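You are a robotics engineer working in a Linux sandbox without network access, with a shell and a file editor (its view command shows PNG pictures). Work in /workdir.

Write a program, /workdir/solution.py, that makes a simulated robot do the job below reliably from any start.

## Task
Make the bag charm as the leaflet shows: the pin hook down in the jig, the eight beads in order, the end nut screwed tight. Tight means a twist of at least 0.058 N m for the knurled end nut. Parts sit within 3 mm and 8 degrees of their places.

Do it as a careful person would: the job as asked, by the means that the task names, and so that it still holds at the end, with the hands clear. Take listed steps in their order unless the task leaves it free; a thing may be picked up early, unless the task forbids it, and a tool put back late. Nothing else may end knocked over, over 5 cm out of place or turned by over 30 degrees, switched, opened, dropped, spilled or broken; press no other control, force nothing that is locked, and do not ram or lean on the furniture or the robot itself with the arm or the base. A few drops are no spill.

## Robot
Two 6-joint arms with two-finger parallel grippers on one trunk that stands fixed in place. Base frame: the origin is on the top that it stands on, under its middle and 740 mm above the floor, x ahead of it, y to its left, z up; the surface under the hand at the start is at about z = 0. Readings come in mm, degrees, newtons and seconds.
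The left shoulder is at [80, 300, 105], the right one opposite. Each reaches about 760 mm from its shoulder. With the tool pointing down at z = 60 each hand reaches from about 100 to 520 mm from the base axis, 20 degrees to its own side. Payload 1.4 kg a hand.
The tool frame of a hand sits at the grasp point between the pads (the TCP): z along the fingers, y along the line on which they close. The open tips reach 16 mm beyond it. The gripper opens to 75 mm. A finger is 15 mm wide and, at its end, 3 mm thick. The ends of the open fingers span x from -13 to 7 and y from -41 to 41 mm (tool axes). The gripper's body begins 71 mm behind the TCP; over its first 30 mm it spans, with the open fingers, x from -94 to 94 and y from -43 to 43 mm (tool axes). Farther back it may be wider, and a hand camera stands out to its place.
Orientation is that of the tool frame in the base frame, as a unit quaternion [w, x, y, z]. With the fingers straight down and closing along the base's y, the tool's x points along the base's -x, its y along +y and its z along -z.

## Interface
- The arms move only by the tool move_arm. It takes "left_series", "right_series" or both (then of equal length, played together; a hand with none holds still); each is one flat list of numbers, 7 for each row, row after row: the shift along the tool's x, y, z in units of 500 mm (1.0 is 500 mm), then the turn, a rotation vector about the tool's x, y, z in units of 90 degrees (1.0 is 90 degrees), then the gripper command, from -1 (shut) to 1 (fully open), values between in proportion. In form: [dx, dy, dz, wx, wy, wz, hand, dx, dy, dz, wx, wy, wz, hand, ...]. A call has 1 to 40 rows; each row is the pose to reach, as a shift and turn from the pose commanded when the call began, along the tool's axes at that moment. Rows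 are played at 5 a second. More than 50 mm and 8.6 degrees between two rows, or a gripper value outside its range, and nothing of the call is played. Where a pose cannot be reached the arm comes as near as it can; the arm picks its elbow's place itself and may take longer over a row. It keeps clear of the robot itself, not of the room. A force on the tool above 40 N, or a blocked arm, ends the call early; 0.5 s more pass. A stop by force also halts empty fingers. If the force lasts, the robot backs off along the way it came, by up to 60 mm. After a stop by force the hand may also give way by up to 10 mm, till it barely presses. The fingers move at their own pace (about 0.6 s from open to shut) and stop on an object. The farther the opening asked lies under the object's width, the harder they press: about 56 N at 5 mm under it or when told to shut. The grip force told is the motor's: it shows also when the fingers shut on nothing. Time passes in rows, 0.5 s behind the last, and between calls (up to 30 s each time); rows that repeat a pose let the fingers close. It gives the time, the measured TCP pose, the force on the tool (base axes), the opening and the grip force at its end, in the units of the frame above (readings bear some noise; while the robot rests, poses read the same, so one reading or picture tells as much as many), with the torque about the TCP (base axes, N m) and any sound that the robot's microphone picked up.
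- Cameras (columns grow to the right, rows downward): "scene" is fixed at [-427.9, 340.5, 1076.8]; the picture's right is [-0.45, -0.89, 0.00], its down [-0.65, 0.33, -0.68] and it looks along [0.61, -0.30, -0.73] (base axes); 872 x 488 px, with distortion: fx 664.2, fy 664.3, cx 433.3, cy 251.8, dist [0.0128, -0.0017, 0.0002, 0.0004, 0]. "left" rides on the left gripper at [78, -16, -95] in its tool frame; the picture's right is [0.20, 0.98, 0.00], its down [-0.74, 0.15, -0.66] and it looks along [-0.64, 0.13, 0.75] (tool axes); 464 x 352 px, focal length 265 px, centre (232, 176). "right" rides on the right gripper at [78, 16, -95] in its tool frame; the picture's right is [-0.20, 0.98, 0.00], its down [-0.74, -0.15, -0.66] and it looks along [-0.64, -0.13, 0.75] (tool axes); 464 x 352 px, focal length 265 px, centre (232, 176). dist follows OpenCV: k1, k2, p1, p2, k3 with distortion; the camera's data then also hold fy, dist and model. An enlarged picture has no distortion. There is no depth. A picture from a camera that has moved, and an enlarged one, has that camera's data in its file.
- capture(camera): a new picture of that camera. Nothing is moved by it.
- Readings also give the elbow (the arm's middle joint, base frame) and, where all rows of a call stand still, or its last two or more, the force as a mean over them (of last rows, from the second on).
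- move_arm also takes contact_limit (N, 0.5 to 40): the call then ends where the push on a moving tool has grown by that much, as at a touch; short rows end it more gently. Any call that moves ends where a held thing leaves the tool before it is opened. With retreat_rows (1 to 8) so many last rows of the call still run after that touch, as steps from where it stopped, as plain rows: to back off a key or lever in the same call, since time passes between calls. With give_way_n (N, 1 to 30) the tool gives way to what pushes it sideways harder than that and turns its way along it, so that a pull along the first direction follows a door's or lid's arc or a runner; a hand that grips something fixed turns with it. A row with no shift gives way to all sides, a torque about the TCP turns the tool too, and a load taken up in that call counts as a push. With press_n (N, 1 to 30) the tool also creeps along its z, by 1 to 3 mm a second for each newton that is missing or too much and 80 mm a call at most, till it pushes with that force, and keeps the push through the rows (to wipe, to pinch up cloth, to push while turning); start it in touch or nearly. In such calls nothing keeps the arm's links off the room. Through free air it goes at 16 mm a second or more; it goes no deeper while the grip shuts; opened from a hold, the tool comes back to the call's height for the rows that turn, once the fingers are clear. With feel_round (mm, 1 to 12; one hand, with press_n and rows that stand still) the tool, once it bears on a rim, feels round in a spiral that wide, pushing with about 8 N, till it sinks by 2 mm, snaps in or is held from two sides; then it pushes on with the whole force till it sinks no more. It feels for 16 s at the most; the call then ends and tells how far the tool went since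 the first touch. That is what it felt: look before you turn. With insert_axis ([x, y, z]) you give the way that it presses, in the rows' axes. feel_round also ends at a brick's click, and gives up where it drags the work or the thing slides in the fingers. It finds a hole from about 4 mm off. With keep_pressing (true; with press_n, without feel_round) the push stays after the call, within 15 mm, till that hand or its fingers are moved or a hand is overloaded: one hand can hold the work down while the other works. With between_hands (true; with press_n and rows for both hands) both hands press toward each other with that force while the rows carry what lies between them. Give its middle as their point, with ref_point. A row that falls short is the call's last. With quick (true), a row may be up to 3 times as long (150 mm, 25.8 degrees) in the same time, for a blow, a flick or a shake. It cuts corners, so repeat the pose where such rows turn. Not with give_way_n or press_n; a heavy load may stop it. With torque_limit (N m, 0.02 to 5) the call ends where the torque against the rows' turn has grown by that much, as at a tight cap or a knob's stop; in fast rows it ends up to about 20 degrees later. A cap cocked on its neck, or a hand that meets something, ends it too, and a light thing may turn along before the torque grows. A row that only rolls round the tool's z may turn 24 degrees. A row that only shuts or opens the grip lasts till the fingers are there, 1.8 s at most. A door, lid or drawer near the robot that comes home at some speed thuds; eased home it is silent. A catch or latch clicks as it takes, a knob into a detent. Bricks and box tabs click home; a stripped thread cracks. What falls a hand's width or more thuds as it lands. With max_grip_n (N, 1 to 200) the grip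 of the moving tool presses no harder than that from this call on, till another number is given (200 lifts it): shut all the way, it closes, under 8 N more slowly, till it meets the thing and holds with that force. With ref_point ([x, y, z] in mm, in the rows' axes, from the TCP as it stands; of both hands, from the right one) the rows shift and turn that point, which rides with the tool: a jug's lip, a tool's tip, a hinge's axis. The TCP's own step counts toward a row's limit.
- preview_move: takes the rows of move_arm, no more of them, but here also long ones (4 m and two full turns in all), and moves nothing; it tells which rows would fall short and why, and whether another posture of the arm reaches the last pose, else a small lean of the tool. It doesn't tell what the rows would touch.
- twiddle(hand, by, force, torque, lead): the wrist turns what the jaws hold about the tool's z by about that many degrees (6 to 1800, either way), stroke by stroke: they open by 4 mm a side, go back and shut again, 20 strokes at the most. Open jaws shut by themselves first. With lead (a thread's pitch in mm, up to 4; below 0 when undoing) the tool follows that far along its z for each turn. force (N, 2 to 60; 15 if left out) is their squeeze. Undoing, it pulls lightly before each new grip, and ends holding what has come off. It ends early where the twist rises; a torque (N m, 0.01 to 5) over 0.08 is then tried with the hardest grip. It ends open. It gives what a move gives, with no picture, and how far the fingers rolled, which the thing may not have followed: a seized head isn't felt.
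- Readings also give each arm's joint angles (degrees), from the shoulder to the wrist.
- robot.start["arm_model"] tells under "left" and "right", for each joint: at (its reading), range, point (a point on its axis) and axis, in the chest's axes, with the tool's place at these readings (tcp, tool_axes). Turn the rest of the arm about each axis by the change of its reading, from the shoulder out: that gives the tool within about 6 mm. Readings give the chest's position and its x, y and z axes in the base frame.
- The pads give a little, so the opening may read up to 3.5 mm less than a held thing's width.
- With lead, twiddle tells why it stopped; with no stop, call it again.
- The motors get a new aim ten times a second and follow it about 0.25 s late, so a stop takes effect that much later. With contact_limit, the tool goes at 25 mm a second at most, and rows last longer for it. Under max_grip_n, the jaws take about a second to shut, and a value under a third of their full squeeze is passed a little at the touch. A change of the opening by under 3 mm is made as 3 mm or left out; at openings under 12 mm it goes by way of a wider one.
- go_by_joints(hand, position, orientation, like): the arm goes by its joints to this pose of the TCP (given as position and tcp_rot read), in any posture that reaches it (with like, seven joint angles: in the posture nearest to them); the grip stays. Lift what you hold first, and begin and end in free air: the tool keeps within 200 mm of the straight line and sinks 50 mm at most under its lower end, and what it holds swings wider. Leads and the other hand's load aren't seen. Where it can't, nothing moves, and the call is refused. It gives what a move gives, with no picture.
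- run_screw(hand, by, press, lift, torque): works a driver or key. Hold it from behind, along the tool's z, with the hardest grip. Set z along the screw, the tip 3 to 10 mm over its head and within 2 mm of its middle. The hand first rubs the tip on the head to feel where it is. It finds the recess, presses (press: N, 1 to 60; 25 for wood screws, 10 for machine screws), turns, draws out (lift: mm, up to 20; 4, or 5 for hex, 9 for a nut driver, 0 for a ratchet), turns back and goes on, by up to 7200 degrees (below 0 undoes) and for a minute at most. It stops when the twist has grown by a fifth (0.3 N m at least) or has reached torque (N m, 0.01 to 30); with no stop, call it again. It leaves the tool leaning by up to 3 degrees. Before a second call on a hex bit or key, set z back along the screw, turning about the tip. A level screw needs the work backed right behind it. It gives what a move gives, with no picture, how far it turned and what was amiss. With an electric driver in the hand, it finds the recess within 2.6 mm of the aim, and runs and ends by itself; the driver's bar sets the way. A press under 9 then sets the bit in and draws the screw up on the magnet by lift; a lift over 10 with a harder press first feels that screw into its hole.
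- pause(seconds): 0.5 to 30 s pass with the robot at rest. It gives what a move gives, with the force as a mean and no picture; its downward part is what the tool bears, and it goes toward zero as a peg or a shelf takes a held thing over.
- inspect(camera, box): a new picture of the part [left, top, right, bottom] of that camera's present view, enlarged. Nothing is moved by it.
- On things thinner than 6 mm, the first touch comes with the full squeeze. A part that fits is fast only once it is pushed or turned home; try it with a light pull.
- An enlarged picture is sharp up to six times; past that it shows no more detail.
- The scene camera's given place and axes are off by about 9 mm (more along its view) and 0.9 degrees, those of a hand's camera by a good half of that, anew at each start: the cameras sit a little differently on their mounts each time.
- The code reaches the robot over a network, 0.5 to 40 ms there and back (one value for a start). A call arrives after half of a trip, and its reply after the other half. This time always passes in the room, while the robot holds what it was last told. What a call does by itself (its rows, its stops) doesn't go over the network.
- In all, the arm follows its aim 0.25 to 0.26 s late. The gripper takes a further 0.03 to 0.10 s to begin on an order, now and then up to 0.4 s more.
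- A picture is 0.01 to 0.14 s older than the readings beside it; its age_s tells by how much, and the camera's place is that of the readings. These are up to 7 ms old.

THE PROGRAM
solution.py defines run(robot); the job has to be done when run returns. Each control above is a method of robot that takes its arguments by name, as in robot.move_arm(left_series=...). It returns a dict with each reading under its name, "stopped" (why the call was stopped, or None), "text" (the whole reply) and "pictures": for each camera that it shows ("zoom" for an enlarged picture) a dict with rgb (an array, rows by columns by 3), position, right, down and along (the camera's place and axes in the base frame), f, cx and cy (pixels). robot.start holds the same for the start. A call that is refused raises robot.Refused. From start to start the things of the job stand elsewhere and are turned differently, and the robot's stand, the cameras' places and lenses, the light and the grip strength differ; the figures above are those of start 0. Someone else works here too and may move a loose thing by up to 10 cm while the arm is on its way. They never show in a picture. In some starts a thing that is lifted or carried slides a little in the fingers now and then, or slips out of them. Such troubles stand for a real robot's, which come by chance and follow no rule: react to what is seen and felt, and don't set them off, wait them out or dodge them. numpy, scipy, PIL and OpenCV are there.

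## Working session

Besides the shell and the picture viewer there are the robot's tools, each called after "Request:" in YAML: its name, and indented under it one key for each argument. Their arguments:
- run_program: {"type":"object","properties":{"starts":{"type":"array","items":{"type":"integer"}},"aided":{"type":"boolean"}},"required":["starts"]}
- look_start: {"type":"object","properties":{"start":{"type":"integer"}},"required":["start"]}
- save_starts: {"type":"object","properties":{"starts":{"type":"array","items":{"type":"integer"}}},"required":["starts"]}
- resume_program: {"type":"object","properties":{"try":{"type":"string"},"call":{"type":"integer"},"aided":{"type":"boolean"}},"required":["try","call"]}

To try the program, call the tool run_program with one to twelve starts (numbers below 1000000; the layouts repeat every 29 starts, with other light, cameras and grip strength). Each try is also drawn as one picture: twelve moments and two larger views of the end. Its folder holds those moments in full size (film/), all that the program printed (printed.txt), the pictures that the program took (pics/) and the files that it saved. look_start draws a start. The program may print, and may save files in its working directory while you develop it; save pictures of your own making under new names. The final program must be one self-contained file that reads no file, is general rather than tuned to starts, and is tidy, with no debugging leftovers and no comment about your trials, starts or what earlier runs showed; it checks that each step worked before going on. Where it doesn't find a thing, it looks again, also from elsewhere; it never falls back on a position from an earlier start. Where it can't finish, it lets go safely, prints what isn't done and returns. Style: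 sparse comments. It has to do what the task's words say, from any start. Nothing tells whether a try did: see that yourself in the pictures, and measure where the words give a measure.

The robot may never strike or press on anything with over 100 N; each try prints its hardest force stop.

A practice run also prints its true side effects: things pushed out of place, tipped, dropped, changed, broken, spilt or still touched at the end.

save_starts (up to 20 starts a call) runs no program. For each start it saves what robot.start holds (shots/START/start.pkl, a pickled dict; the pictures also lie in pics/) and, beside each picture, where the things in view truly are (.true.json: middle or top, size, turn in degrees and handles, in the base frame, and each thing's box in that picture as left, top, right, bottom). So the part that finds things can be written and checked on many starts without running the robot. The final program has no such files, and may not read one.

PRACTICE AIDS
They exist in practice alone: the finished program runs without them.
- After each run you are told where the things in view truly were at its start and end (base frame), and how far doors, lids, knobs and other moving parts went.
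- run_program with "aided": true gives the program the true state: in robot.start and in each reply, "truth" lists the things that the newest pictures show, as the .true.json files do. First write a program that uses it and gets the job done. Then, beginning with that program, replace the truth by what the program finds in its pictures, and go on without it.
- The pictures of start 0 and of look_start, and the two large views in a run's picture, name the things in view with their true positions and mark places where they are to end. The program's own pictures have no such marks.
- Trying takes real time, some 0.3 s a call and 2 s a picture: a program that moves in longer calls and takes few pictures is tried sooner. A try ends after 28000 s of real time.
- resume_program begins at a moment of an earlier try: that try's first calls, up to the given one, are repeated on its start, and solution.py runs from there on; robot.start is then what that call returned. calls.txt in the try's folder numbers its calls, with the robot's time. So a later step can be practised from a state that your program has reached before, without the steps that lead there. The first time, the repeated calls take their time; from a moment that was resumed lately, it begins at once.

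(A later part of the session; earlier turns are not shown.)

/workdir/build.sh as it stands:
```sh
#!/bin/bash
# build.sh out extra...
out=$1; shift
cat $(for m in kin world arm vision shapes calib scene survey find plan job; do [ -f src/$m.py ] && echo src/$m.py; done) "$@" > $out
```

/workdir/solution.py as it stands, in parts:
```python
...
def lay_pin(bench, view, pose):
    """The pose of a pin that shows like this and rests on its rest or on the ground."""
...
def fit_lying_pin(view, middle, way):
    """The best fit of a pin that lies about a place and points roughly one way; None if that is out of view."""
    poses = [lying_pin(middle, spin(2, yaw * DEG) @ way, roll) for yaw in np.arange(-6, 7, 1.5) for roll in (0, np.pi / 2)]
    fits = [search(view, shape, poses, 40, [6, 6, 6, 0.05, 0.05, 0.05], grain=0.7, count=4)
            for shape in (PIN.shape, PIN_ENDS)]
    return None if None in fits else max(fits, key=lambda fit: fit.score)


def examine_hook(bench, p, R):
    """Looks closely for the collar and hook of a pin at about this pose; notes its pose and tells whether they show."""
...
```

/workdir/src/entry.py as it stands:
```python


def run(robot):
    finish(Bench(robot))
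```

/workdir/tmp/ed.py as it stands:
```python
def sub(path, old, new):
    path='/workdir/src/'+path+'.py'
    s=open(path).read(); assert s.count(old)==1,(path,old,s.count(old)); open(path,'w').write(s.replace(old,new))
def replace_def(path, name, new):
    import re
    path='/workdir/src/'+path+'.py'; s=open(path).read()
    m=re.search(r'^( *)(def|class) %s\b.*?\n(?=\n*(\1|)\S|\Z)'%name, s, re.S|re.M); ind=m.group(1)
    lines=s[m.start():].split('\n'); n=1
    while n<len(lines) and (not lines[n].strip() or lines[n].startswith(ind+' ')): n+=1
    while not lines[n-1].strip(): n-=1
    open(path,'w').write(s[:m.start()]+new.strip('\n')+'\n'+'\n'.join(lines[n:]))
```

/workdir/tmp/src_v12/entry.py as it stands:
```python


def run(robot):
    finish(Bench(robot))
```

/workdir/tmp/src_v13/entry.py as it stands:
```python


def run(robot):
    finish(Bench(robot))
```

Request:
run_program:
  starts: [2121,2150,2179,2208,2237,2266]
  aided: true

```text
start 2121: the program ran to its end; ended at 341 s after 257 calls; force stops 0; side effects: none; picture: runs/064_start2121/film.png
truly, at the start (base frame, mm): charm pin middle [428.0, -34.0, 22.0], turned -2.0 degrees; gold disc bead middle [241.0, 207.0, 5.0], turned -151.0 degrees; teal barrel bead middle [405.0, 166.0, 10.0], turned 170.0 degrees; large orange bead middle [134.0, -11.0, 12.0], turned 4.0 degrees; white round bead middle [373.0, 95.0, 9.0], turned 38.0 degrees; purple cube bead middle [172.0, 104.0, 9.0], turned 148.0 degrees; teal barrel bead middle [304.0, 300.0, 20.0], turned -38.0 degrees; gold disc bead middle [291.0, -139.0, 16.0], turned -95.0 degrees; knurled end nut middle [251.0, 47.0, 8.0], turned 66.0 degrees; bead board middle [345.0, 335.0, 8.0], turned -88.0 degrees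; black barrel bead middle [315.0, 334.0, 20.0], turned -88.0 degrees; green cube bead middle [373.0, 391.0, 19.0], turned -88.0 degrees; leaflet middle [614.0, 163.0, 133.0], turned -91.0 degrees; pink round bead middle [345.0, -79.0, 19.0], turned -82.0 degrees; bead board middle [316.0, -83.0, 8.0], turned -82.0 degrees; pin rest middle [428.0, -37.0, 13.0], turned -92.0 degrees
truly, at the end (base frame, mm): charm pin middle [280.0, 150.0, 93.0], turned -90.0 degrees; gold disc bead middle [241.0, 207.0, 5.0], turned -151.0 degrees; teal barrel bead middle [405.0, 166.0, 10.0], turned 170.0 degrees; white round bead middle [203.0, 403.0, 9.0], turned 9.0 degrees; large orange bead middle [134.0, -11.0, 12.0], turned 4.0 degrees; white round bead middle [373.0, 95.0, 9.0], turned 38.0 degrees; purple cube bead middle [172.0, 104.0, 9.0], turned 148.0 degrees; teal barrel bead middle [304.0, 300.0, 20.0], turned -38.0 degrees; gold disc bead middle [164.0, -110.0, 5.0], turned -82.0 degrees; knurled end nut middle [251.0, 47.0, 8.0], turned 66.0 degrees; black barrel bead middle [315.0, 334.0, 20.0], turned -88.0 degrees; green cube bead middle [373.0, 391.0, 19.0], turned -88.0 degrees; bead board middle [345.0, 335.0, 8.0], turned -88.0 degrees; bead board middle [320.0, -96.0, 8.0], turned -91.0 degrees

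start 2150: the program ran to its end; ended at 333 s after 254 calls; force stops 0; side effects: none; picture: runs/064_start2150/film.png
truly, at the start (base frame, mm): charm pin middle [428.0, -34.0, 22.0], turned -2.0 degrees; gold disc bead middle [241.0, 207.0, 5.0], turned -151.0 degrees; teal barrel bead middle [405.0, 166.0, 10.0], turned 170.0 degrees; white round bead middle [203.0, 403.0, 9.0], turned 9.0 degrees; large orange bead middle [134.0, -11.0, 12.0], turned 4.0 degrees; white round bead middle [373.0, 95.0, 9.0], turned 38.0 degrees; purple cube bead middle [172.0, 104.0, 9.0], turned 148.0 degrees; teal barrel bead middle [304.0, 300.0, 20.0], turned -38.0 degrees; gold disc bead middle [291.0, -139.0, 16.0], turned -95.0 degrees; knurled end nut middle [251.0, 47.0, 8.0], turned 66.0 degrees; bead board middle [345.0, 335.0, 8.0], turned -88.0 degrees; black barrel bead middle [315.0, 334.0, 20.0], turned -88.0 degrees; green cube bead middle [373.0, 391.0, 19.0], turned -88.0 degrees; leaflet middle [614.0, 163.0, 133.0], turned -91.0 degrees; pink round bead middle [345.0, -79.0, 19.0], turned -82.0 degrees; bead board middle [316.0, -83.0, 8.0], turned -82.0 degrees
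truly, at the end (base frame, mm): charm pin middle [280.0, 150.0, 93.0], turned -90.0 degrees; gold disc bead middle [241.0, 207.0, 5.0], turned -151.0 degrees; teal barrel bead middle [405.0, 166.0, 10.0], turned 170.0 degrees; white round bead middle [203.0, 403.0, 9.0], turned 9.0 degrees; large orange bead middle [134.0, -11.0, 12.0], turned 4.0 degrees; white round bead middle [373.0, 95.0, 9.0], turned 38.0 degrees; purple cube bead middle [172.0, 104.0, 9.0], turned 148.0 degrees; teal barrel bead middle [304.0, 300.0, 20.0], turned -38.0 degrees; gold disc bead middle [165.0, -111.0, 5.0], turned -83.0 degrees; knurled end nut middle [251.0, 47.0, 8.0], turned 66.0 degrees; black barrel bead middle [315.0, 334.0, 20.0], turned -88.0 degrees; green cube bead middle [373.0, 391.0, 19.0], turned -88.0 degrees; bead board middle [345.0, 335.0, 8.0], turned -88.0 degrees; bead board middle [320.0, -96.0, 8.0], turned -87.0 degrees

start 2179: the program ran to its end; ended at 334 s after 259 calls; force stops 0; side effects: none; picture: runs/064_start2179/film.png
truly, at the start (base frame, mm): charm pin middle [428.0, -34.0, 22.0], turned -2.0 degrees; gold disc bead middle [241.0, 207.0, 5.0], turned -151.0 degrees; teal barrel bead middle [405.0, 166.0, 10.0], turned 170.0 degrees; white round bead middle [203.0, 403.0, 9.0], turned 9.0 degrees; large orange bead middle [134.0, -11.0, 12.0], turned 4.0 degrees; white round bead middle [373.0, 95.0, 9.0], turned 38.0 degrees; purple cube bead middle [172.0, 104.0, 9.0], turned 148.0 degrees; teal barrel bead middle [304.0, 300.0, 20.0], turned -38.0 degrees; gold disc bead middle [291.0, -139.0, 16.0], turned -95.0 degrees; knurled end nut middle [251.0, 47.0, 8.0], turned 66.0 degrees; bead board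 middle [345.0, 335.0, 8.0], turned -88.0 degrees; black barrel bead middle [315.0, 334.0, 20.0], turned -88.0 degrees; green cube bead middle [373.0, 391.0, 19.0], turned -88.0 degrees; leaflet middle [614.0, 163.0, 133.0], turned -91.0 degrees; pink round bead middle [345.0, -79.0, 19.0], turned -82.0 degrees; bead board middle [316.0, -83.0, 8.0], turned -82.0 degrees
truly, at the end (base frame, mm): charm pin middle [280.0, 150.0, 93.0], turned -90.0 degrees; gold disc bead middle [241.0, 207.0, 5.0], turned -151.0 degrees; teal barrel bead middle [405.0, 166.0, 10.0], turned 170.0 degrees; white round bead middle [203.0, 403.0, 9.0], turned 9.0 degrees; large orange bead middle [134.0, -11.0, 12.0], turned 4.0 degrees; white round bead middle [373.0, 95.0, 9.0], turned 38.0 degrees; purple cube bead middle [172.0, 104.0, 9.0], turned 148.0 degrees; teal barrel bead middle [304.0, 300.0, 20.0], turned -38.0 degrees; gold disc bead middle [434.0, -238.0, 5.0], turned -128.0 degrees; knurled end nut middle [251.0, 47.0, 8.0], turned 66.0 degrees; black barrel bead middle [315.0, 334.0, 20.0], turned -88.0 degrees; green cube bead middle [373.0, 391.0, 19.0], turned -88.0 degrees; bead board middle [345.0, 335.0, 8.0], turned -88.0 degrees; bead board middle [324.0, -95.0, 8.0], turned -90.0 degrees

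start 2208: the program ran to its end; ended at 369 s after 280 calls; force stops 0; side effects: none; picture: runs/064_start2208/film.png
truly, at the start (base frame, mm): charm pin middle [428.0, -34.0, 22.0], turned -2.0 degrees; gold disc bead middle [241.0, 207.0, 5.0], turned -151.0 degrees; teal barrel bead middle [405.0, 166.0, 10.0], turned 170.0 degrees; white round bead middle [203.0, 403.0, 9.0], turned 9.0 degrees; large orange bead middle [134.0, -11.0, 12.0], turned 4.0 degrees; white round bead middle [373.0, 95.0, 9.0], turned 38.0 degrees; purple cube bead middle [172.0, 104.0, 9.0], turned 148.0 degrees; teal barrel bead middle [304.0, 300.0, 20.0], turned -38.0 degrees; gold disc bead middle [291.0, -139.0, 16.0], turned -95.0 degrees; knurled end nut middle [251.0, 47.0, 8.0], turned 66.0 degrees; bead board middle [345.0, 335.0, 8.0], turned -88.0 degrees; black barrel bead middle [315.0, 334.0, 20.0], turned -88.0 degrees; green cube bead middle [373.0, 391.0, 19.0], turned -88.0 degrees; leaflet middle [614.0, 163.0, 133.0], turned -91.0 degrees; pink round bead middle [345.0, -79.0, 19.0], turned -82.0 degrees; bead board middle [316.0, -83.0, 8.0], turned -82.0 degrees
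truly, at the end (base frame, mm): charm pin middle [280.0, 150.0, 93.0], turned -91.0 degrees; gold disc bead middle [241.0, 207.0, 5.0], turned -151.0 degrees; teal barrel bead middle [405.0, 166.0, 10.0], turned 170.0 degrees; white round bead middle [203.0, 403.0, 9.0], turned 9.0 degrees; large orange bead middle [134.0, -11.0, 12.0], turned 4.0 degrees; purple cube bead middle [172.0, 104.0, 9.0], turned 148.0 degrees; teal barrel bead middle [304.0, 300.0, 20.0], turned -38.0 degrees; gold disc bead middle [167.0, -112.0, 5.0], turned -84.0 degrees; knurled end nut middle [251.0, 47.0, 8.0], turned 66.0 degrees; black barrel bead middle [315.0, 334.0, 20.0], turned -88.0 degrees; green cube bead middle [373.0, 391.0, 19.0], turned -88.0 degrees; bead board middle [345.0, 335.0, 8.0], turned -88.0 degrees; bead board middle [320.0, -98.0, 8.0], turned -88.0 degrees

start 2237: the program ran to its end; ended at 377 s after 294 calls; force stops 0; side effects: none; picture: runs/064_start2237/film.png
truly, at the start (base frame, mm): charm pin middle [428.0, -34.0, 22.0], turned -2.0 degrees; gold disc bead middle [241.0, 207.0, 5.0], turned -151.0 degrees; teal barrel bead middle [405.0, 166.0, 10.0], turned 170.0 degrees; white round bead middle [203.0, 403.0, 9.0], turned 9.0 degrees; large orange bead middle [134.0, -11.0, 12.0], turned 4.0 degrees; white round bead middle [373.0, 95.0, 9.0], turned 38.0 degrees; purple cube bead middle [172.0, 104.0, 9.0], turned 148.0 degrees; teal barrel bead middle [304.0, 300.0, 20.0], turned -38.0 degrees; gold disc bead middle [291.0, -139.0, 16.0], turned -95.0 degrees; knurled end nut middle [251.0, 47.0, 8.0], turned 66.0 degrees; bead board middle [345.0, 335.0, 8.0], turned -88.0 degrees; black barrel bead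 middle [315.0, 334.0, 20.0], turned -88.0 degrees; green cube bead middle [373.0, 391.0, 19.0], turned -88.0 degrees; leaflet middle [614.0, 163.0, 133.0], turned -91.0 degrees; pink round bead middle [345.0, -79.0, 19.0], turned -82.0 degrees; bead board middle [316.0, -83.0, 8.0], turned -82.0 degrees
truly, at the end (base frame, mm): charm pin middle [280.0, 150.0, 93.0], turned -90.0 degrees; gold disc bead middle [241.0, 207.0, 5.0], turned -151.0 degrees; teal barrel bead middle [405.0, 166.0, 10.0], turned 170.0 degrees; white round bead middle [203.0, 403.0, 9.0], turned 9.0 degrees; large orange bead middle [134.0, -11.0, 12.0], turned 4.0 degrees; white round bead middle [373.0, 95.0, 9.0], turned 38.0 degrees; purple cube bead middle [172.0, 104.0, 9.0], turned 148.0 degrees; teal barrel bead middle [304.0, 300.0, 20.0], turned -38.0 degrees; gold disc bead middle [434.0, -236.0, 5.0], turned -127.0 degrees; knurled end nut middle [251.0, 47.0, 8.0], turned 66.0 degrees; black barrel bead middle [315.0, 334.0, 20.0], turned -88.0 degrees; green cube bead middle [373.0, 391.0, 19.0], turned -88.0 degrees; bead board middle [345.0, 335.0, 8.0], turned -88.0 degrees; bead board middle [324.0, -94.0, 8.0], turned -92.0 degrees

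start 2266: the program ran to its end; ended at 364 s after 277 calls; force stops 0; side effects: none; picture: runs/064_start2266/film.png
truly, at the start (base frame, mm): charm pin middle [428.0, -34.0, 22.0], turned -2.0 degrees; gold disc bead middle [241.0, 207.0, 5.0], turned -151.0 degrees; teal barrel bead middle [405.0, 166.0, 10.0], turned 170.0 degrees; white round bead middle [203.0, 403.0, 9.0], turned 9.0 degrees; large orange bead middle [134.0, -11.0, 12.0], turned 4.0 degrees; white round bead middle [373.0, 95.0, 9.0], turned 38.0 degrees; purple cube bead middle [172.0, 104.0, 9.0], turned 148.0 degrees; teal barrel bead middle [304.0, 300.0, 20.0], turned -38.0 degrees; gold disc bead middle [291.0, -139.0, 16.0], turned -95.0 degrees; knurled end nut middle [251.0, 47.0, 8.0], turned 66.0 degrees; bead board middle [345.0, 335.0, 8.0], turned -88.0 degrees; black barrel bead middle [315.0, 334.0, 20.0], turned -88.0 degrees; green cube bead middle [373.0, 391.0, 19.0], turned -88.0 degrees; leaflet middle [614.0, 163.0, 133.0], turned -91.0 degrees; pink round bead middle [345.0, -79.0, 19.0], turned -82.0 degrees; bead board middle [316.0, -83.0, 8.0], turned -82.0 degrees
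truly, at the end (base frame, mm): charm pin middle [280.0, 150.0, 93.0], turned -90.0 degrees; gold disc bead middle [241.0, 207.0, 5.0], turned -151.0 degrees; teal barrel bead middle [405.0, 166.0, 10.0], turned 170.0 degrees; white round bead middle [203.0, 403.0, 9.0], turned 9.0 degrees; large orange bead middle [134.0, -11.0, 12.0], turned 4.0 degrees; purple cube bead middle [172.0, 104.0, 9.0], turned 148.0 degrees; teal barrel bead middle [304.0, 300.0, 20.0], turned -38.0 degrees; gold disc bead middle [168.0, -111.0, 5.0], turned -83.0 degrees; knurled end nut middle [251.0, 47.0, 8.0], turned 66.0 degrees; black barrel bead middle [315.0, 334.0, 20.0], turned -88.0 degrees; green cube bead middle [373.0, 391.0, 19.0], turned -88.0 degrees; bead board middle [345.0, 335.0, 8.0], turned -88.0 degrees; bead board middle [322.0, -97.0, 8.0], turned -86.0 degrees
```

```bash
cd /workdir && ./build.sh solution.py src/entry.py && cp solution.py tmp/final_v3.py && wc solution.py && awk '{ if (length($0)>125) print FILENAME": "FNR": "length($0) }' solution.py; python - <<'E'
import ast,re
src=open('/workdir/solution.py').read(); t=ast.parse(src)
names=[]
for n in ast.walk(t):
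    if isinstance(n,(ast.FunctionDef,ast.ClassDef)): names.append(n.name)
for n in t.body:
    if isinstance(n,ast.Assign):
        for x in ast.walk(n.targets[0]):
            if isinstance(x,ast.Name): names.append(x.id)
for n in set(names):
    if len(re.findall(r'\b'+n+r'\b',src))<2: print('unused',n)
# unused locals / args
for f in ast.walk(t):
    if isinstance(f,ast.FunctionDef):
        st={x.id for x in ast.walk(f) if isinstance(x,ast.Name) and isinstance(x.ctx,ast.Store)}|{a.arg for a in f.args.args}
        ld={x.id for x in ast.walk(f) if isinstance(x,ast.Name) and isinstance(x.ctx,ast.Load)}
        u=st-ld-{'_','self'}
        if u: print(f.name,u)
E
grep -n "print(\|open(\|truth\|pickle" solution.py; grep -n "#" solution.py | grep -v "^.*# ---" | cut -c1-170; python -m pyflakes solution.py 2>&1 | head
```

```text
  2967  18600 140669 solution.py
solution.py: 1888: 128
unused run
picture_joints {'picture'}
2833:            print(f"The nut is seated and holds a twist of {twist:.2f} N m.")
2947:            print(f"Trying again, as {mishap}.")
2958:            print("A hand could not be drawn back:", trouble)
2961:        print(f"Not done: {left} ({mishap}).")
2963:        print("The charm is made.")
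163:# the camera mast and the arms' feet, as rods with a radius
268:    # joint offsets, sag per N m, camera shift and turn, shift and tilt of the arm's foot, wrist play
374:        if self.strayed(12):    # it may still be swinging
454:# log(red / green) and log(blue / green), less those of the table top
625:# tint, tolerance, range of brightness and radius of the beads that stand out by colour
895:# the pin's origin lies under its collar, its z runs to the tip and its x across the hook
1209:WALL = 535.0        # how far behind the jig the wall runs, on the leaflet's side
1234:    gaps.append(np.sum(wrist * (spin(2, q[..., :1]) @ X), -1) - 45)     # the arm is singular over its shoulder
1505:# inward turn, radius, height, swing and tilt of the poses that each arm looks from
1687:    plain_disc = kind.name == "gold" and fit.score > 0.55   # it mirrors what is round it, so its colour varies
1979:        short = ((np.array([[HOOK_END], [PIN_TIP]]) - station) * axes[:, 2, 2]).min(0) > -56     # of the fingers' roots
2213:        if is_pin:      # each time its hook comes to lie a little flatter
2589:        bench.tight = bench.tight and abs(off) < 9 * DEG    # the nut may turn back with the cube
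2630:NUT_RESTS = 4.2     # the gap under the nut before its thread takes
2633:NUT_GRIP, FIRM_GRIP, FULL_GRIP = 32, 42, 200    # N
2634:TIGHT_TWIST, AMPLE_TWIST = 0.058, 0.11          # N m
2755:        grasp.part.placed = True    # the thread may have caught, and lifting the nut would then pull the pin out
python3.13: No module named pyflakes
```

```bash
cd /workdir && diff tmp/final_v2.py tmp/final_v3.py; cat tmp/last.py
```

```text
445,448c445,449
<     def twist(self, count):
<         """The torque on the tool about the vertical, as a mean of so many readings."""
<         readings = [self.reading] + [self.robot.pause(seconds=0.5) for _ in range(count - 1)]
<         return np.mean([reading[self.side + "_torque"][2] for reading in readings])
---
>     def twist(self, about):
>         """The torque on the tool about the vertical through a point, as a mean of three readings."""
>         readings = [self.reading] + [self.robot.pause(seconds=0.5) for _ in range(2)]
>         force, torque = (np.mean([each[self.side + name] for each in readings], 0) for name in ("_force", "_torque"))
>         return (torque + np.cross(self.pose[0] - about, force) / 1000)[2]
1858a1860,1880
> def fit_lying_pin(view, middle, way):
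>     """The best fit of a pin that lies about a place and points roughly one way; None if that is out of view."""
>     poses = [lying_pin(middle, spin(2, yaw * DEG) @ way, roll) for yaw in np.arange(-6, 7, 1.5) for roll in (0, np.pi / 2)]
>     fits = [search(view, shape, poses, 40, [6, 6, 6, 0.05, 0.05, 0.05], grain=0.7, count=4)
>             for shape in (PIN.shape, PIN_ENDS)]
>     return None if None in fits else max(fits, key=lambda fit: fit.score)
> 
> 
> def examine_hook(bench, p, R):
>     """Looks closely for the collar and hook of a pin at about this pose; notes its pose and tells whether they show."""
>     arm = bench.look(p, lambda ways: slanting([])(ways) - 2 * np.abs(ways @ R[:, 2] + 0.4), without=[bench.pin], skip=12.0)
>     view = bench.close_up(arm, p, 40)
>     for reach in (12, 28):
>         fit = search(view, SHANK, [(p, R)], reach, [3, 3, 3, 0.003, 0.01, 0.01], R[:, [2, 0, 1]])
>         hook = fit and rolled([view], fit.pose)
>         if hook and min(hook.score, fit.score) > 0.25 and abs(hook.R[:, 1] @ unit(view.eye - p)) > 0.2:
>             bench.pin = Pin(lay_pin(bench, view, hook.pose))
>             return True
>     return False
> 
> 
1862,1863d1883
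<     poses = [lying_pin(middle, spin(2, yaw * DEG) @ way * sense, roll)
<              for yaw in np.arange(-6, 7, 1.5) for sense in (-1, 1) for roll in (0, np.pi / 2)]
1866,1881c1886,1890
<         whole = bench.close_up(arm, middle, 120)
<         tried.append(unit(whole.eye - middle))
<         fits = [search(whole, shape, poses, 40, [6, 6, 6, 0.05, 0.05, 0.05], grain=0.7, count=5)
<                 for shape in (PIN.shape, PIN_ENDS)]
<         if None in fits:
<             continue
<         p, R = lay_pin(bench, whole, max(fits, key=lambda fit: fit.score).pose)
<         arm = bench.look(p, lambda ways: slanting([])(ways) - 2 * np.abs(ways @ R[:, 2] + 0.4),
<                          without=[bench.pin], skip=12.0)
<         near = bench.close_up(arm, p, 40)
<         for reach in (12, 28):
<             fit = search(near, SHANK, [(p, R)], reach, [3, 3, 3, 0.003, 0.01, 0.01], R[:, [2, 0, 1]])
<             hook = fit and rolled([near], fit.pose)
<             if hook and min(hook.score, fit.score) > 0.25 and abs(hook.R[:, 1] @ unit(near.eye - p)) > 0.2:
<                 bench.pin = Pin(lay_pin(bench, near, hook.pose))
<                 return True
---
>         view = bench.close_up(arm, middle, 120)
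>         tried.append(unit(view.eye - middle))
>         fits = sorted(filter(None, (fit_lying_pin(view, middle, sense * way) for sense in (-1, 1))), key=lambda fit: -fit.score)
>         if any(examine_hook(bench, *lay_pin(bench, view, fit.pose)) for fit in fits):
>             return True
2059a2069,2077
> def free_swings(bench, grasp, board):
>     """The row of yaws, to both sides, by which the hand is free to turn a bead on its peg."""
>     arm, (place, axes), yaws = grasp.arm, grasp.part.pose, np.arange(-5, 6) * 7 * DEG
>     q, room = arm.reach(*grasp.tool(place + 8 * UP, spin(2, yaws) @ axes))
>     free = (room > 2) & (bench.clearance(arm, q, grasp.opening, [bench.other(arm), board, grasp.part]) > 12)
>     rows = ndimage.label(free | (yaws == 0))[0]
>     return yaws[rows == rows[yaws == 0]]
> 
> 
2072c2090
<     merit = np.minimum(apart, 10) / 10 + inside / 40
---
>     merit = np.minimum(apart, 10) / 10 + inside / 40 + 0.3 * min(len(free_swings(bench, grasp, board)), 9)
2079c2097
<     best = {}
---
>     best, by_heading = {}, part.kind is PIN or pegged_to(bench, part)
2086c2104
<             pose = np.r_[grasp.R[:, 2], grasp.R[:, 0], grasp.p @ grasp.R[:, 2] // 15] if part.kind is PIN else grasp.R[:, 2]
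---
>             pose = np.r_[grasp.R[:, 2], grasp.R[:, 0], grasp.p @ grasp.R[:, 2] // 15] if by_heading else grasp.R[:, 2]
2237,2242c2255,2256
<     swings = spin(2, np.arange(-5, 6) * 7 * DEG) @ axes
<     q, room = arm.reach(*grasp.tool(place + 8 * UP, swings))
<     free = (room > 2) & (bench.clearance(arm, q, grasp.opening, [helper, board]) > 0)
<     spans = ndimage.label(free | (np.arange(11) == 5))[0]
<     span = np.flatnonzero(spans == spans[5])
<     to_and_fro = swings[np.r_[span[span > 5], span[::-1], span[span <= 5]]]
---
>     yaws = free_swings(bench, grasp, board)
>     to_and_fro = spin(2, np.r_[yaws[yaws > 0], yaws[::-1], yaws[yaws <= 0]]) @ axes
2413,2415c2427,2431
<             wire = bead and search(view, below, [(bead.p, bench.pin.R)], 16, [5, 5, 5, 0.03, 0.03, 0.03], grain=0.3)
<             if wire and wire.score > 0.5 and abs((wire.p - bead.p) @ unit(np.cross(UP, view.eye - p))) > 6:
<                 return True
---
>             into, wire = (bead and search(view, below, [(bead.p, bench.pin.R)], reach, [5] * 3 + [0.03] * 3, grain=0.3)
>                           for reach in (2, 16))
>             if into and wire and into.score < 0.45 and wire.score > 0.5:
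>                 if abs((wire.p - bead.p) @ unit(np.cross(UP, view.eye - p))) > 6:
>                     return True
2617,2618c2633,2634
< NUT_GRIP, FIRM_GRIP = 32, 42    # N; at the firm one the pads slip on the nut at over twice the twist that counts as tight
< WRIST_FRICTION, TIGHT_TWIST = 0.06, 0.11    # N m; the twist that is asked for is 0.058
---
> NUT_GRIP, FIRM_GRIP, FULL_GRIP = 32, 42, 200    # N
> TIGHT_TWIST, AMPLE_TWIST = 0.058, 0.11          # N m
2776a2793,2802
> def idle_twist(grasp, centre, yaws):
>     """The twist that the motors' own friction shows at the end of a stroke with open fingers."""
>     twists = []
>     for _ in range(3):
>         sweep(grasp, centre, yaws[-1])
>         twists.append(grasp.arm.twist(grasp.held()[0]))
>         sweep(grasp, centre, yaws[0])
>     return np.mean(twists)
> 
> 
2801c2827
<     gaps, free, seating = [], [], [0.0] * 3
---
>     idle, gaps, twists = idle_twist(grasp, seated + sag + 20 * UP, yaws), [], [0.0] * 3
2805,2807c2831,2833
<         twist, low = np.mean(seating[-3:]) - np.median(free + [WRIST_FRICTION] * 2), gap < NEARLY_SEATED
<         if low and has_stalled(gaps, stride, 1.0 if twist > TIGHT_TWIST else 4.0):
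<             print(f"The nut is seated, and the twist has risen by {twist:.2f} N m.")
---
>         twist, low = np.mean(twists[-3:]), gap < NEARLY_SEATED
>         if low and twist > TIGHT_TWIST and has_stalled(gaps, stride, 1.0 if twist > AMPLE_TWIST else 4.0):
>             print(f"The nut is seated and holds a twist of {twist:.2f} N m.")
2812c2838,2839
<         seated = seated + grip_nut(grasp, seated + gap * UP, yaws[0], FIRM_GRIP if low else NUT_GRIP) * UP / 2
---
>         squeeze = (FULL_GRIP if has_stalled(gaps, stride, 2.5) else FIRM_GRIP) if low else NUT_GRIP
>         seated = seated + grip_nut(grasp, seated + gap * UP, yaws[0], squeeze) * UP / 2
2815c2842
<         (seating if low else free).append(arm.twist(3 if low else 1))
---
>         twists.append(arm.twist(seated) - idle if low else 0.0)
2818c2845,2855
<     raise Trouble("the nut does not run down the thread")
---
>     raise Trouble("the nut does not come tight")
> 
> 
> def edge_away(bench, arm):
>     """Shifts an arm out from close by the robot's own body, by the best free way that the robot's guard allows."""
>     p, R = arm.aimed_pose
>     ways = [30 * unit(np.array(way, float)) for way in itertools.product((-1, 0, 1), (-1, 0, 1), (0, 1)) if any(way)]
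>     for way in sorted(ways, key=lambda way: -leeway(arm, arm.reach(p + way, R)[0], bench.other(arm)))[:6]:
>         centres, radii = arm.spheres(arm.reach(p + np.linspace(0.25, 1, 4)[:, None] * way, R)[0], arm.opening)
>         if (bench.distance(centres[..., :-3, :]) - radii[:-3]).min() > 5 and arm.may_shift(way):
>             return arm.shift(way)
2840a2878,2879
>         if leeway(arm, arm.joints) < 0:
>             edge_away(bench, arm)
import sys,glob,cv2,json,numpy as np,re
# per try: last whole-charm view and last nut close-up
ims=[]
for d in sorted(sum([glob.glob('/workdir/runs/'+a) for a in sys.argv[1:]],[])):
    C=[l.split() for l in open(d+'/calls.txt') if l[0].isdigit()]
    last_pause=max(int(c[0]) for c in C if c[-1]=='pause')
    P=sorted(glob.glob(d+'/pics/*_zoom.png'),key=lambda p:int(re.findall(r'(\d+)_zoom',p)[0]))
    after=[p for p in P if int(re.findall(r'(\d+)_zoom',p)[0])>last_pause]
    def f(p):
        j=json.load(open(p[:-3]+'json')); return j.get('f') or j.get('fx')
    col=[cv2.resize(cv2.imread(p),(464,352))[::-1,::-1][:,117:347].copy() for p in (after[0],min(after[1:],key=f))]
    cv2.putText(col[0],d.split('start')[-1],(2,16),0,.6,(0,255,255),2); ims.append(np.vstack(col))
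cv2.imwrite('/workdir/tmp/o.png',np.hstack(ims))
```

```bash
cd /workdir && cat > tmp/e61.py <<'E'
from ed import *
sub('find','''        fits = sorted(filter(None, (fit_lying_pin(view, middle, sense * way) for sense in (-1, 1))), key=lambda fit: -fit.score)
        if any(examine_hook(bench, *lay_pin(bench, view, fit.pose)) for fit in fits):
''','''        fits = filter(None, (fit_lying_pin(view, middle, sense * way) for sense in (-1, 1)))
        if any(examine_hook(bench, *lay_pin(bench, view, fit.pose)) for fit in sorted(fits, key=lambda fit: -fit.score)):
''')
E
PYTHONPATH=tmp python tmp/e61.py && ./build.sh solution.py src/entry.py && cp solution.py tmp/final_v3.py && awk '{ if (length($0)>124) print FILENAME": "FNR": "length($0) }' solution.py; tail -8 solution.py; python -c "import solution"; for s in 1024 1025 1026 1027 1028 1029 1030 1031 1032 1033 1034 1035 1048; do echo -n "$s:L$((s%29)) "; done
```

```text
solution.py: 1583: 125
solution.py: 1686: 125
        left = ", ".join(name for name, _ in steps_left(bench)) or "standing the pin upright"
        print(f"Not done: {left} ({mishap}).")
    else:
        print("The charm is made.")


def run(robot):
    finish(Bench(robot))
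1024:L9 1025:L10 1026:L11 1027:L12 1028:L13 1029:L14 1030:L15 1031:L16 1032:L17 1033:L18 1034:L19 1035:L20 1048:L4 
```

Request:
run_program:
  starts: [1024,1025,1026,1027,1028,1048]

```text
start 1024: the program ran to its end; ended at 945 s after 736 calls; force stops 0; side effects: none; picture: runs/065_start1024/film.png
truly, at the start (base frame, mm): charm pin middle [311.0, -188.0, 22.0], turned 1.0 degrees; gold disc bead middle [87.0, 99.0, 5.0], turned -65.0 degrees; teal barrel bead middle [58.0, -86.0, 10.0], turned 142.0 degrees; white round bead middle [115.0, 48.0, 9.0], turned -47.0 degrees; large orange bead middle [270.0, 20.0, 12.0], turned 149.0 degrees; white round bead middle [116.0, -19.0, 9.0], turned 162.0 degrees; purple cube bead middle [218.0, 317.0, 9.0], turned -23.0 degrees; teal barrel bead middle [419.0, 2.0, 10.0], turned -167.0 degrees; gold disc bead middle [413.0, -77.0, 5.0], turned -166.0 degrees; knurled end nut middle [238.0, -57.0, 8.0], turned 41.0 degrees; pin rest middle [312.0, -191.0, 13.0], turned -89.0 degrees; pink round bead middle [235.0, -190.0, 19.0], turned -90.0 degrees; bead board middle [205.0, 190.0, 8.0], turned -90.0 degrees; bead board middle [205.0, -190.0, 8.0], turned -90.0 degrees; sealed bead jar middle [630.0, 390.0, 40.0], turned -81.0 degrees; black barrel bead middle [175.0, 190.0, 20.0], turned -90.0 degrees
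truly, at the end (base frame, mm): gold disc bead middle [180.0, 1.0, 166.0], turned -164.0 degrees; teal barrel bead middle [180.0, 1.0, 152.0], turned 84.0 degrees; white round bead middle [180.0, 0.0, 75.0], turned -15.0 degrees; large orange bead middle [180.0, 1.0, 95.0], turned 171.0 degrees; white round bead middle [180.0, 0.0, 116.0], turned 177.0 degrees; purple cube bead middle [180.0, 1.0, 133.0], turned 179.0 degrees; teal barrel bead middle [181.0, 0.0, 56.0], turned -127.0 degrees; gold disc bead middle [181.0, 1.0, 41.0], turned -135.0 degrees; knurled end nut middle [180.0, 0.0, 178.0], turned -2.0 degrees; green cube bead middle [235.0, 245.0, 19.0], turned -90.0 degrees; pink round bead middle [235.0, -190.0, 19.0], turned -90.0 degrees; bead board middle [205.0, -190.0, 8.0], turned -90.0 degrees; bead board middle [205.0, 190.0, 8.0], turned -90.0 degrees; pin rest middle [311.0, -191.0, 13.0], turned -89.0 degrees
The nut is seated and holds a twist of 0.13 N m.
The charm is made.

start 1025: the program ran to its end; ended at 1092 s after 830 calls; force stops 0; side effects: none; picture: runs/065_start1025/film.png
truly, at the start (base frame, mm): charm pin middle [470.0, -172.0, 22.0], turned 3.0 degrees; gold disc bead middle [278.0, 391.0, 5.0], turned -173.0 degrees; teal barrel bead middle [344.0, 86.0, 10.0], turned 19.0 degrees; white round bead middle [424.0, 271.0, 9.0], turned 164.0 degrees; large orange bead middle [385.0, -26.0, 12.0], turned -145.0 degrees; white round bead middle [472.0, 91.0, 9.0], turned -99.0 degrees; purple cube bead middle [369.0, 22.0, 9.0], turned 125.0 degrees; teal barrel bead middle [147.0, 330.0, 10.0], turned 22.0 degrees; gold disc bead middle [291.0, -97.0, 15.0], turned 177.0 degrees; knurled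 end nut middle [393.0, 112.0, 8.0], turned 31.0 degrees; green cube bead middle [335.0, 295.0, 19.0], turned -90.0 degrees; bead board middle [305.0, 240.0, 8.0], turned -90.0 degrees; black barrel bead middle [275.0, 240.0, 20.0], turned -90.0 degrees; pin rest middle [470.0, -175.0, 13.0], turned -87.0 degrees; pink round bead middle [320.0, -152.0, 19.0], turned -71.0 degrees; bead board middle [292.0, -162.0, 8.0], turned -71.0 degrees
truly, at the end (base frame, mm): charm pin middle [280.0, 50.0, 93.0], turned 88.0 degrees; gold disc bead middle [280.0, 51.0, 166.0], turned 155.0 degrees; teal barrel bead middle [280.0, 51.0, 56.0], turned -30.0 degrees; white round bead middle [281.0, 51.0, 75.0], turned 177.0 degrees; large orange bead middle [280.0, 51.0, 95.0], turned -132.0 degrees; white round bead middle [280.0, 51.0, 116.0], turned -69.0 degrees; purple cube bead middle [280.0, 51.0, 133.0], turned -179.0 degrees; teal barrel bead middle [280.0, 51.0, 152.0], turned -46.0 degrees; gold disc bead middle [280.0, 50.0, 42.0], turned -136.0 degrees; knurled end nut middle [280.0, 50.0, 178.0], turned 41.0 degrees; green cube bead middle [335.0, 295.0, 19.0], turned -90.0 degrees; black barrel bead middle [275.0, 240.0, 20.0], turned -90.0 degrees; bead board middle [305.0, 240.0, 8.0], turned -90.0 degrees; bead board middle [292.0, -162.0, 8.0], turned -71.0 degrees; pink round bead middle [320.0, -152.0, 19.0], turned -71.0 degrees
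The nut is seated and holds a twist of 0.12 N m.
The charm is made.

start 1026: the program ran to its end; ended at 826 s after 651 calls; force stops 6, the hardest at 41 N; side effects: none; picture: runs/065_start1026/film.png
truly, at the start (base frame, mm): charm pin middle [546.0, 113.0, 22.0], turned 79.0 degrees; gold disc bead middle [269.0, 100.0, 5.0], turned 39.0 degrees; teal barrel bead middle [312.0, -113.0, 10.0], turned -106.0 degrees; white round bead middle [6.0, -94.0, 9.0], turned -153.0 degrees; large orange bead middle [692.0, 38.0, 12.0], turned 165.0 degrees; white round bead middle [695.0, -63.0, 9.0], turned 175.0 degrees; purple cube bead middle [338.0, 91.0, 9.0], turned -41.0 degrees; teal barrel bead middle [407.0, 94.0, 10.0], turned 12.0 degrees; gold disc bead middle [286.0, -14.0, 7.0], turned 142.0 degrees; knurled end nut middle [437.0, -85.0, 8.0], turned -79.0 degrees; leaflet middle [439.0, 336.0, 133.0], turned -16.0 degrees; pin rest middle [550.0, 112.0, 13.0], turned -11.0 degrees; pink round bead middle [540.0, 35.0, 19.0], turned 0.0 degrees; bead board middle [540.0, 5.0, 8.0], turned 0.0 degrees; bead board middle [160.0, 5.0, 8.0], turned 0.0 degrees; black barrel bead middle [160.0, -25.0, 20.0], turned 0.0 degrees
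truly, at the end (base frame, mm): charm pin middle [350.0, -20.0, 93.0], turned 0.0 degrees; gold disc bead middle [350.0, -20.0, 42.0], turned -16.0 degrees; teal barrel bead middle [351.0, -20.0, 56.0], turned -68.0 degrees; white round bead middle [350.0, -20.0, 75.0], turned -152.0 degrees; large orange bead middle [350.0, -20.0, 96.0], turned 40.0 degrees; white round bead middle [695.0, -63.0, 9.0], turned 175.0 degrees; purple cube bead middle [338.0, 91.0, 9.0], turned -41.0 degrees; teal barrel bead middle [407.0, 94.0, 10.0], turned 12.0 degrees; gold disc bead middle [286.0, -14.0, 7.0], turned 142.0 degrees; knurled end nut middle [437.0, -85.0, 8.0], turned -79.0 degrees; leaflet middle [439.0, 336.0, 133.0], turned -16.0 degrees; green cube bead middle [105.0, 35.0, 19.0], turned 0.0 degrees; sealed bead jar middle [-40.0, 430.0, 40.0], turned 9.0 degrees; bead board middle [160.0, 5.0, 8.0], turned 0.0 degrees; black barrel bead middle [160.0, -25.0, 20.0], turned 0.0 degrees; pin rest middle [550.0, 112.0, 13.0], turned -11.0 degrees
Trying again, as the arms are in each other's way.
Trying again, as the white part is not where it was.
Trying again, as a pose is out of reach.
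Trying again, as a pose is out of reach.
Trying again, as a pose is out of reach.
Trying again, as a pose is out of reach.
Trying again, as the white part is not where it was.
Trying again, as a pose is out of reach.
Trying again, as stopped in row 2 (right hand): the force on the tool passed its limit at 40 N (the readings are from after the stop); the commanded pose is now the measured one.
Trying again, as stopped in row 2 (right hand): the force on the tool passed its limit at 40 N (the readings are from after the stop); the commanded pose is now the measured one.
Trying again, as a pose is out of reach.
Not done: the white bead, the purple bead, the teal bead, the gold bead, setting the nut on, screwing the nut tight (a pose is out of reach).

start 1027: the program ran to its end; ended at 4646 s after 3875 calls; force stops 0; side effects: none; picture: runs/065_start1027/film.png
truly, at the start (base frame, mm): charm pin middle [361.0, -185.0, 22.0], turned -8.0 degrees; teal barrel bead middle [280.0, -182.0, 20.0], turned -33.0 degrees; white round bead middle [318.0, 228.0, 9.0], turned 135.0 degrees; large orange bead middle [109.0, -3.0, 12.0], turned 31.0 degrees; purple cube bead middle [52.0, 72.0, 9.0], turned 9.0 degrees; teal barrel bead middle [267.0, 4.0, 10.0], turned -29.0 degrees; gold disc bead middle [329.0, 142.0, 5.0], turned 58.0 degrees; knurled end nut middle [284.0, -289.0, 8.0], turned 2.0 degrees; pin rest middle [361.0, -188.0, 13.0], turned -98.0 degrees; green cube bead middle [235.0, 295.0, 19.0], turned -90.0 degrees; bead board middle [205.0, 240.0, 8.0], turned -90.0 degrees; pink round bead middle [253.0, -137.0, 19.0], turned -90.0 degrees; black barrel bead middle [175.0, 240.0, 20.0], turned -90.0 degrees; bead board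 middle [223.0, -137.0, 8.0], turned -90.0 degrees; sealed bead jar middle [630.0, 440.0, 40.0], turned -81.0 degrees; cord spool middle [640.0, -420.0, 20.0], turned -99.0 degrees
truly, at the end (base frame, mm): charm pin middle [180.0, 50.0, 93.0], turned 91.0 degrees; teal barrel bead middle [180.0, 50.0, 152.0], turned -13.0 degrees; white round bead middle [180.0, 50.0, 75.0], turned 9.0 degrees; large orange bead middle [180.0, 50.0, 95.0], turned 133.0 degrees; white round bead middle [180.0, 50.0, 116.0], turned 52.0 degrees; purple cube bead middle [180.0, 50.0, 133.0], turned -88.0 degrees; teal barrel bead middle [180.0, 50.0, 56.0], turned 32.0 degrees; gold disc bead middle [180.0, 50.0, 41.0], turned -67.0 degrees; knurled end nut middle [284.0, -289.0, 8.0], turned 2.0 degrees; green cube bead middle [235.0, 295.0, 19.0], turned -90.0 degrees; black barrel bead middle [175.0, 240.0, 20.0], turned -90.0 degrees; bead board middle [205.0, 240.0, 8.0], turned -90.0 degrees; bead board middle [223.0, -137.0, 8.0], turned -90.0 degrees; pin rest middle [361.0, -188.0, 13.0], turned -98.0 degrees
Trying again, as the gold part is not where it was.
Trying again, as no clear way for the arm.
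Trying again, as no clear way for the arm.
Trying again, as no clear way for the arm.
Trying again, as no clear way for the arm.
Trying again, as no clear way for the arm.
Trying again, as no clear way for the arm.
Trying again, as a gold part was not found.
Trying again, as a gold part was not found.
Trying again, as a gold part was not found.
Trying again, as a gold part was not found.
Trying again, as a gold part was not found.
Trying again, as a gold part was not found.
Trying again, as a gold part was not found.
Trying again, as a gold part was not found.
Trying again, as a gold part was not found.
Not done: the gold bead, setting the nut on, screwing the nut tight (a gold part was not found).

start 1028: the program ran to its end; ended at 1043 s after 814 calls; force stops 0; side effects: none; picture: runs/065_start1028/film.png
truly, at the start (base frame, mm): charm pin middle [465.0, 9.0, 22.0], turned 5.0 degrees; gold disc bead middle [478.0, 143.0, 5.0], turned -100.0 degrees; teal barrel bead middle [330.0, 160.0, 10.0], turned 97.0 degrees; white round bead middle [206.0, 208.0, 9.0], turned 165.0 degrees; large orange bead middle [219.0, 158.0, 12.0], turned 167.0 degrees; white round bead middle [357.0, 121.0, 9.0], turned -15.0 degrees; purple cube bead middle [231.0, 89.0, 9.0], turned -164.0 degrees; teal barrel bead middle [438.0, 222.0, 10.0], turned -89.0 degrees; gold disc bead middle [207.0, -176.0, 5.0], turned -139.0 degrees; knurled end nut middle [155.0, -69.0, 8.0], turned -62.0 degrees; green cube bead middle [335.0, 395.0, 19.0], turned -90.0 degrees; bead board middle [305.0, 340.0, 8.0], turned -90.0 degrees; black barrel bead middle [275.0, 340.0, 20.0], turned -90.0 degrees; pink round bead middle [335.0, -40.0, 19.0], turned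 -90.0 degrees; bead board middle [305.0, -40.0, 8.0], turned -90.0 degrees; pin rest middle [466.0, 6.0, 13.0], turned -85.0 degrees
truly, at the end (base frame, mm): charm pin middle [280.0, 150.0, 93.0], turned 88.0 degrees; gold disc bead middle [280.0, 150.0, 41.0], turned -143.0 degrees; teal barrel bead middle [280.0, 149.0, 152.0], turned -132.0 degrees; white round bead middle [280.0, 149.0, 116.0], turned 112.0 degrees; large orange bead middle [280.0, 149.0, 95.0], turned 106.0 degrees; white round bead middle [280.0, 150.0, 75.0], turned 44.0 degrees; purple cube bead middle [280.0, 149.0, 133.0], turned 178.0 degrees; teal barrel bead middle [280.0, 150.0, 56.0], turned -52.0 degrees; gold disc bead middle [280.0, 149.0, 166.0], turned -44.0 degrees; knurled end nut middle [280.0, 150.0, 178.0], turned -8.0 degrees; bead board middle [305.0, 340.0, 8.0], turned -90.0 degrees
Trying again, as stopped in row 9 (left hand): the held thing left the tool; the commanded pose is now the measured one.
The nut is seated and holds a twist of 0.15 N m.
The charm is made.

start 1048: the program ran to its end; ended at 1140 s after 843 calls; force stops 0; side effects: none; picture: runs/065_start1048/film.png
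truly, at the start (base frame, mm): charm pin middle [428.0, -34.0, 22.0], turned -2.0 degrees; gold disc bead middle [241.0, 207.0, 5.0], turned -151.0 degrees; teal barrel bead middle [405.0, 166.0, 10.0], turned 170.0 degrees; white round bead middle [203.0, 403.0, 9.0], turned 9.0 degrees; large orange bead middle [134.0, -11.0, 12.0], turned 4.0 degrees; white round bead middle [373.0, 95.0, 9.0], turned 38.0 degrees; purple cube bead middle [172.0, 104.0, 9.0], turned 148.0 degrees; teal barrel bead middle [304.0, 300.0, 20.0], turned -38.0 degrees; gold disc bead middle [291.0, -139.0, 16.0], turned -95.0 degrees; knurled end nut middle [251.0, 47.0, 8.0], turned 66.0 degrees; bead board middle [345.0, 335.0, 8.0], turned -88.0 degrees; black barrel bead middle [315.0, 334.0, 20.0], turned -88.0 degrees; green cube bead middle [373.0, 391.0, 19.0], turned -88.0 degrees; leaflet middle [614.0, 163.0, 133.0], turned -91.0 degrees; pink round bead middle [345.0, -79.0, 19.0], turned -82.0 degrees; bead board middle [316.0, -83.0, 8.0], turned -82.0 degrees
truly, at the end (base frame, mm): charm pin middle [280.0, 150.0, 93.0], turned -92.0 degrees; gold disc bead middle [280.0, 149.0, 41.0], turned -115.0 degrees; teal barrel bead middle [280.0, 150.0, 56.0], turned -170.0 degrees; white round bead middle [280.0, 150.0, 116.0], turned -167.0 degrees; large orange bead middle [280.0, 150.0, 95.0], turned 104.0 degrees; white round bead middle [280.0, 150.0, 75.0], turned 67.0 degrees; purple cube bead middle [280.0, 150.0, 133.0], turned 174.0 degrees; teal barrel bead middle [280.0, 150.0, 152.0], turned 111.0 degrees; gold disc bead middle [280.0, 150.0, 166.0], turned 67.0 degrees; knurled end nut middle [280.0, 150.0, 178.0], turned 106.0 degrees; black barrel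 bead middle [315.0, 334.0, 20.0], turned -88.0 degrees; green cube bead middle [373.0, 391.0, 19.0], turned -88.0 degrees; bead board middle [345.0, 335.0, 8.0], turned -88.0 degrees; bead board middle [322.0, -95.0, 8.0], turned -89.0 degrees
The nut is seated and holds a twist of 0.11 N m.
The charm is made.
```

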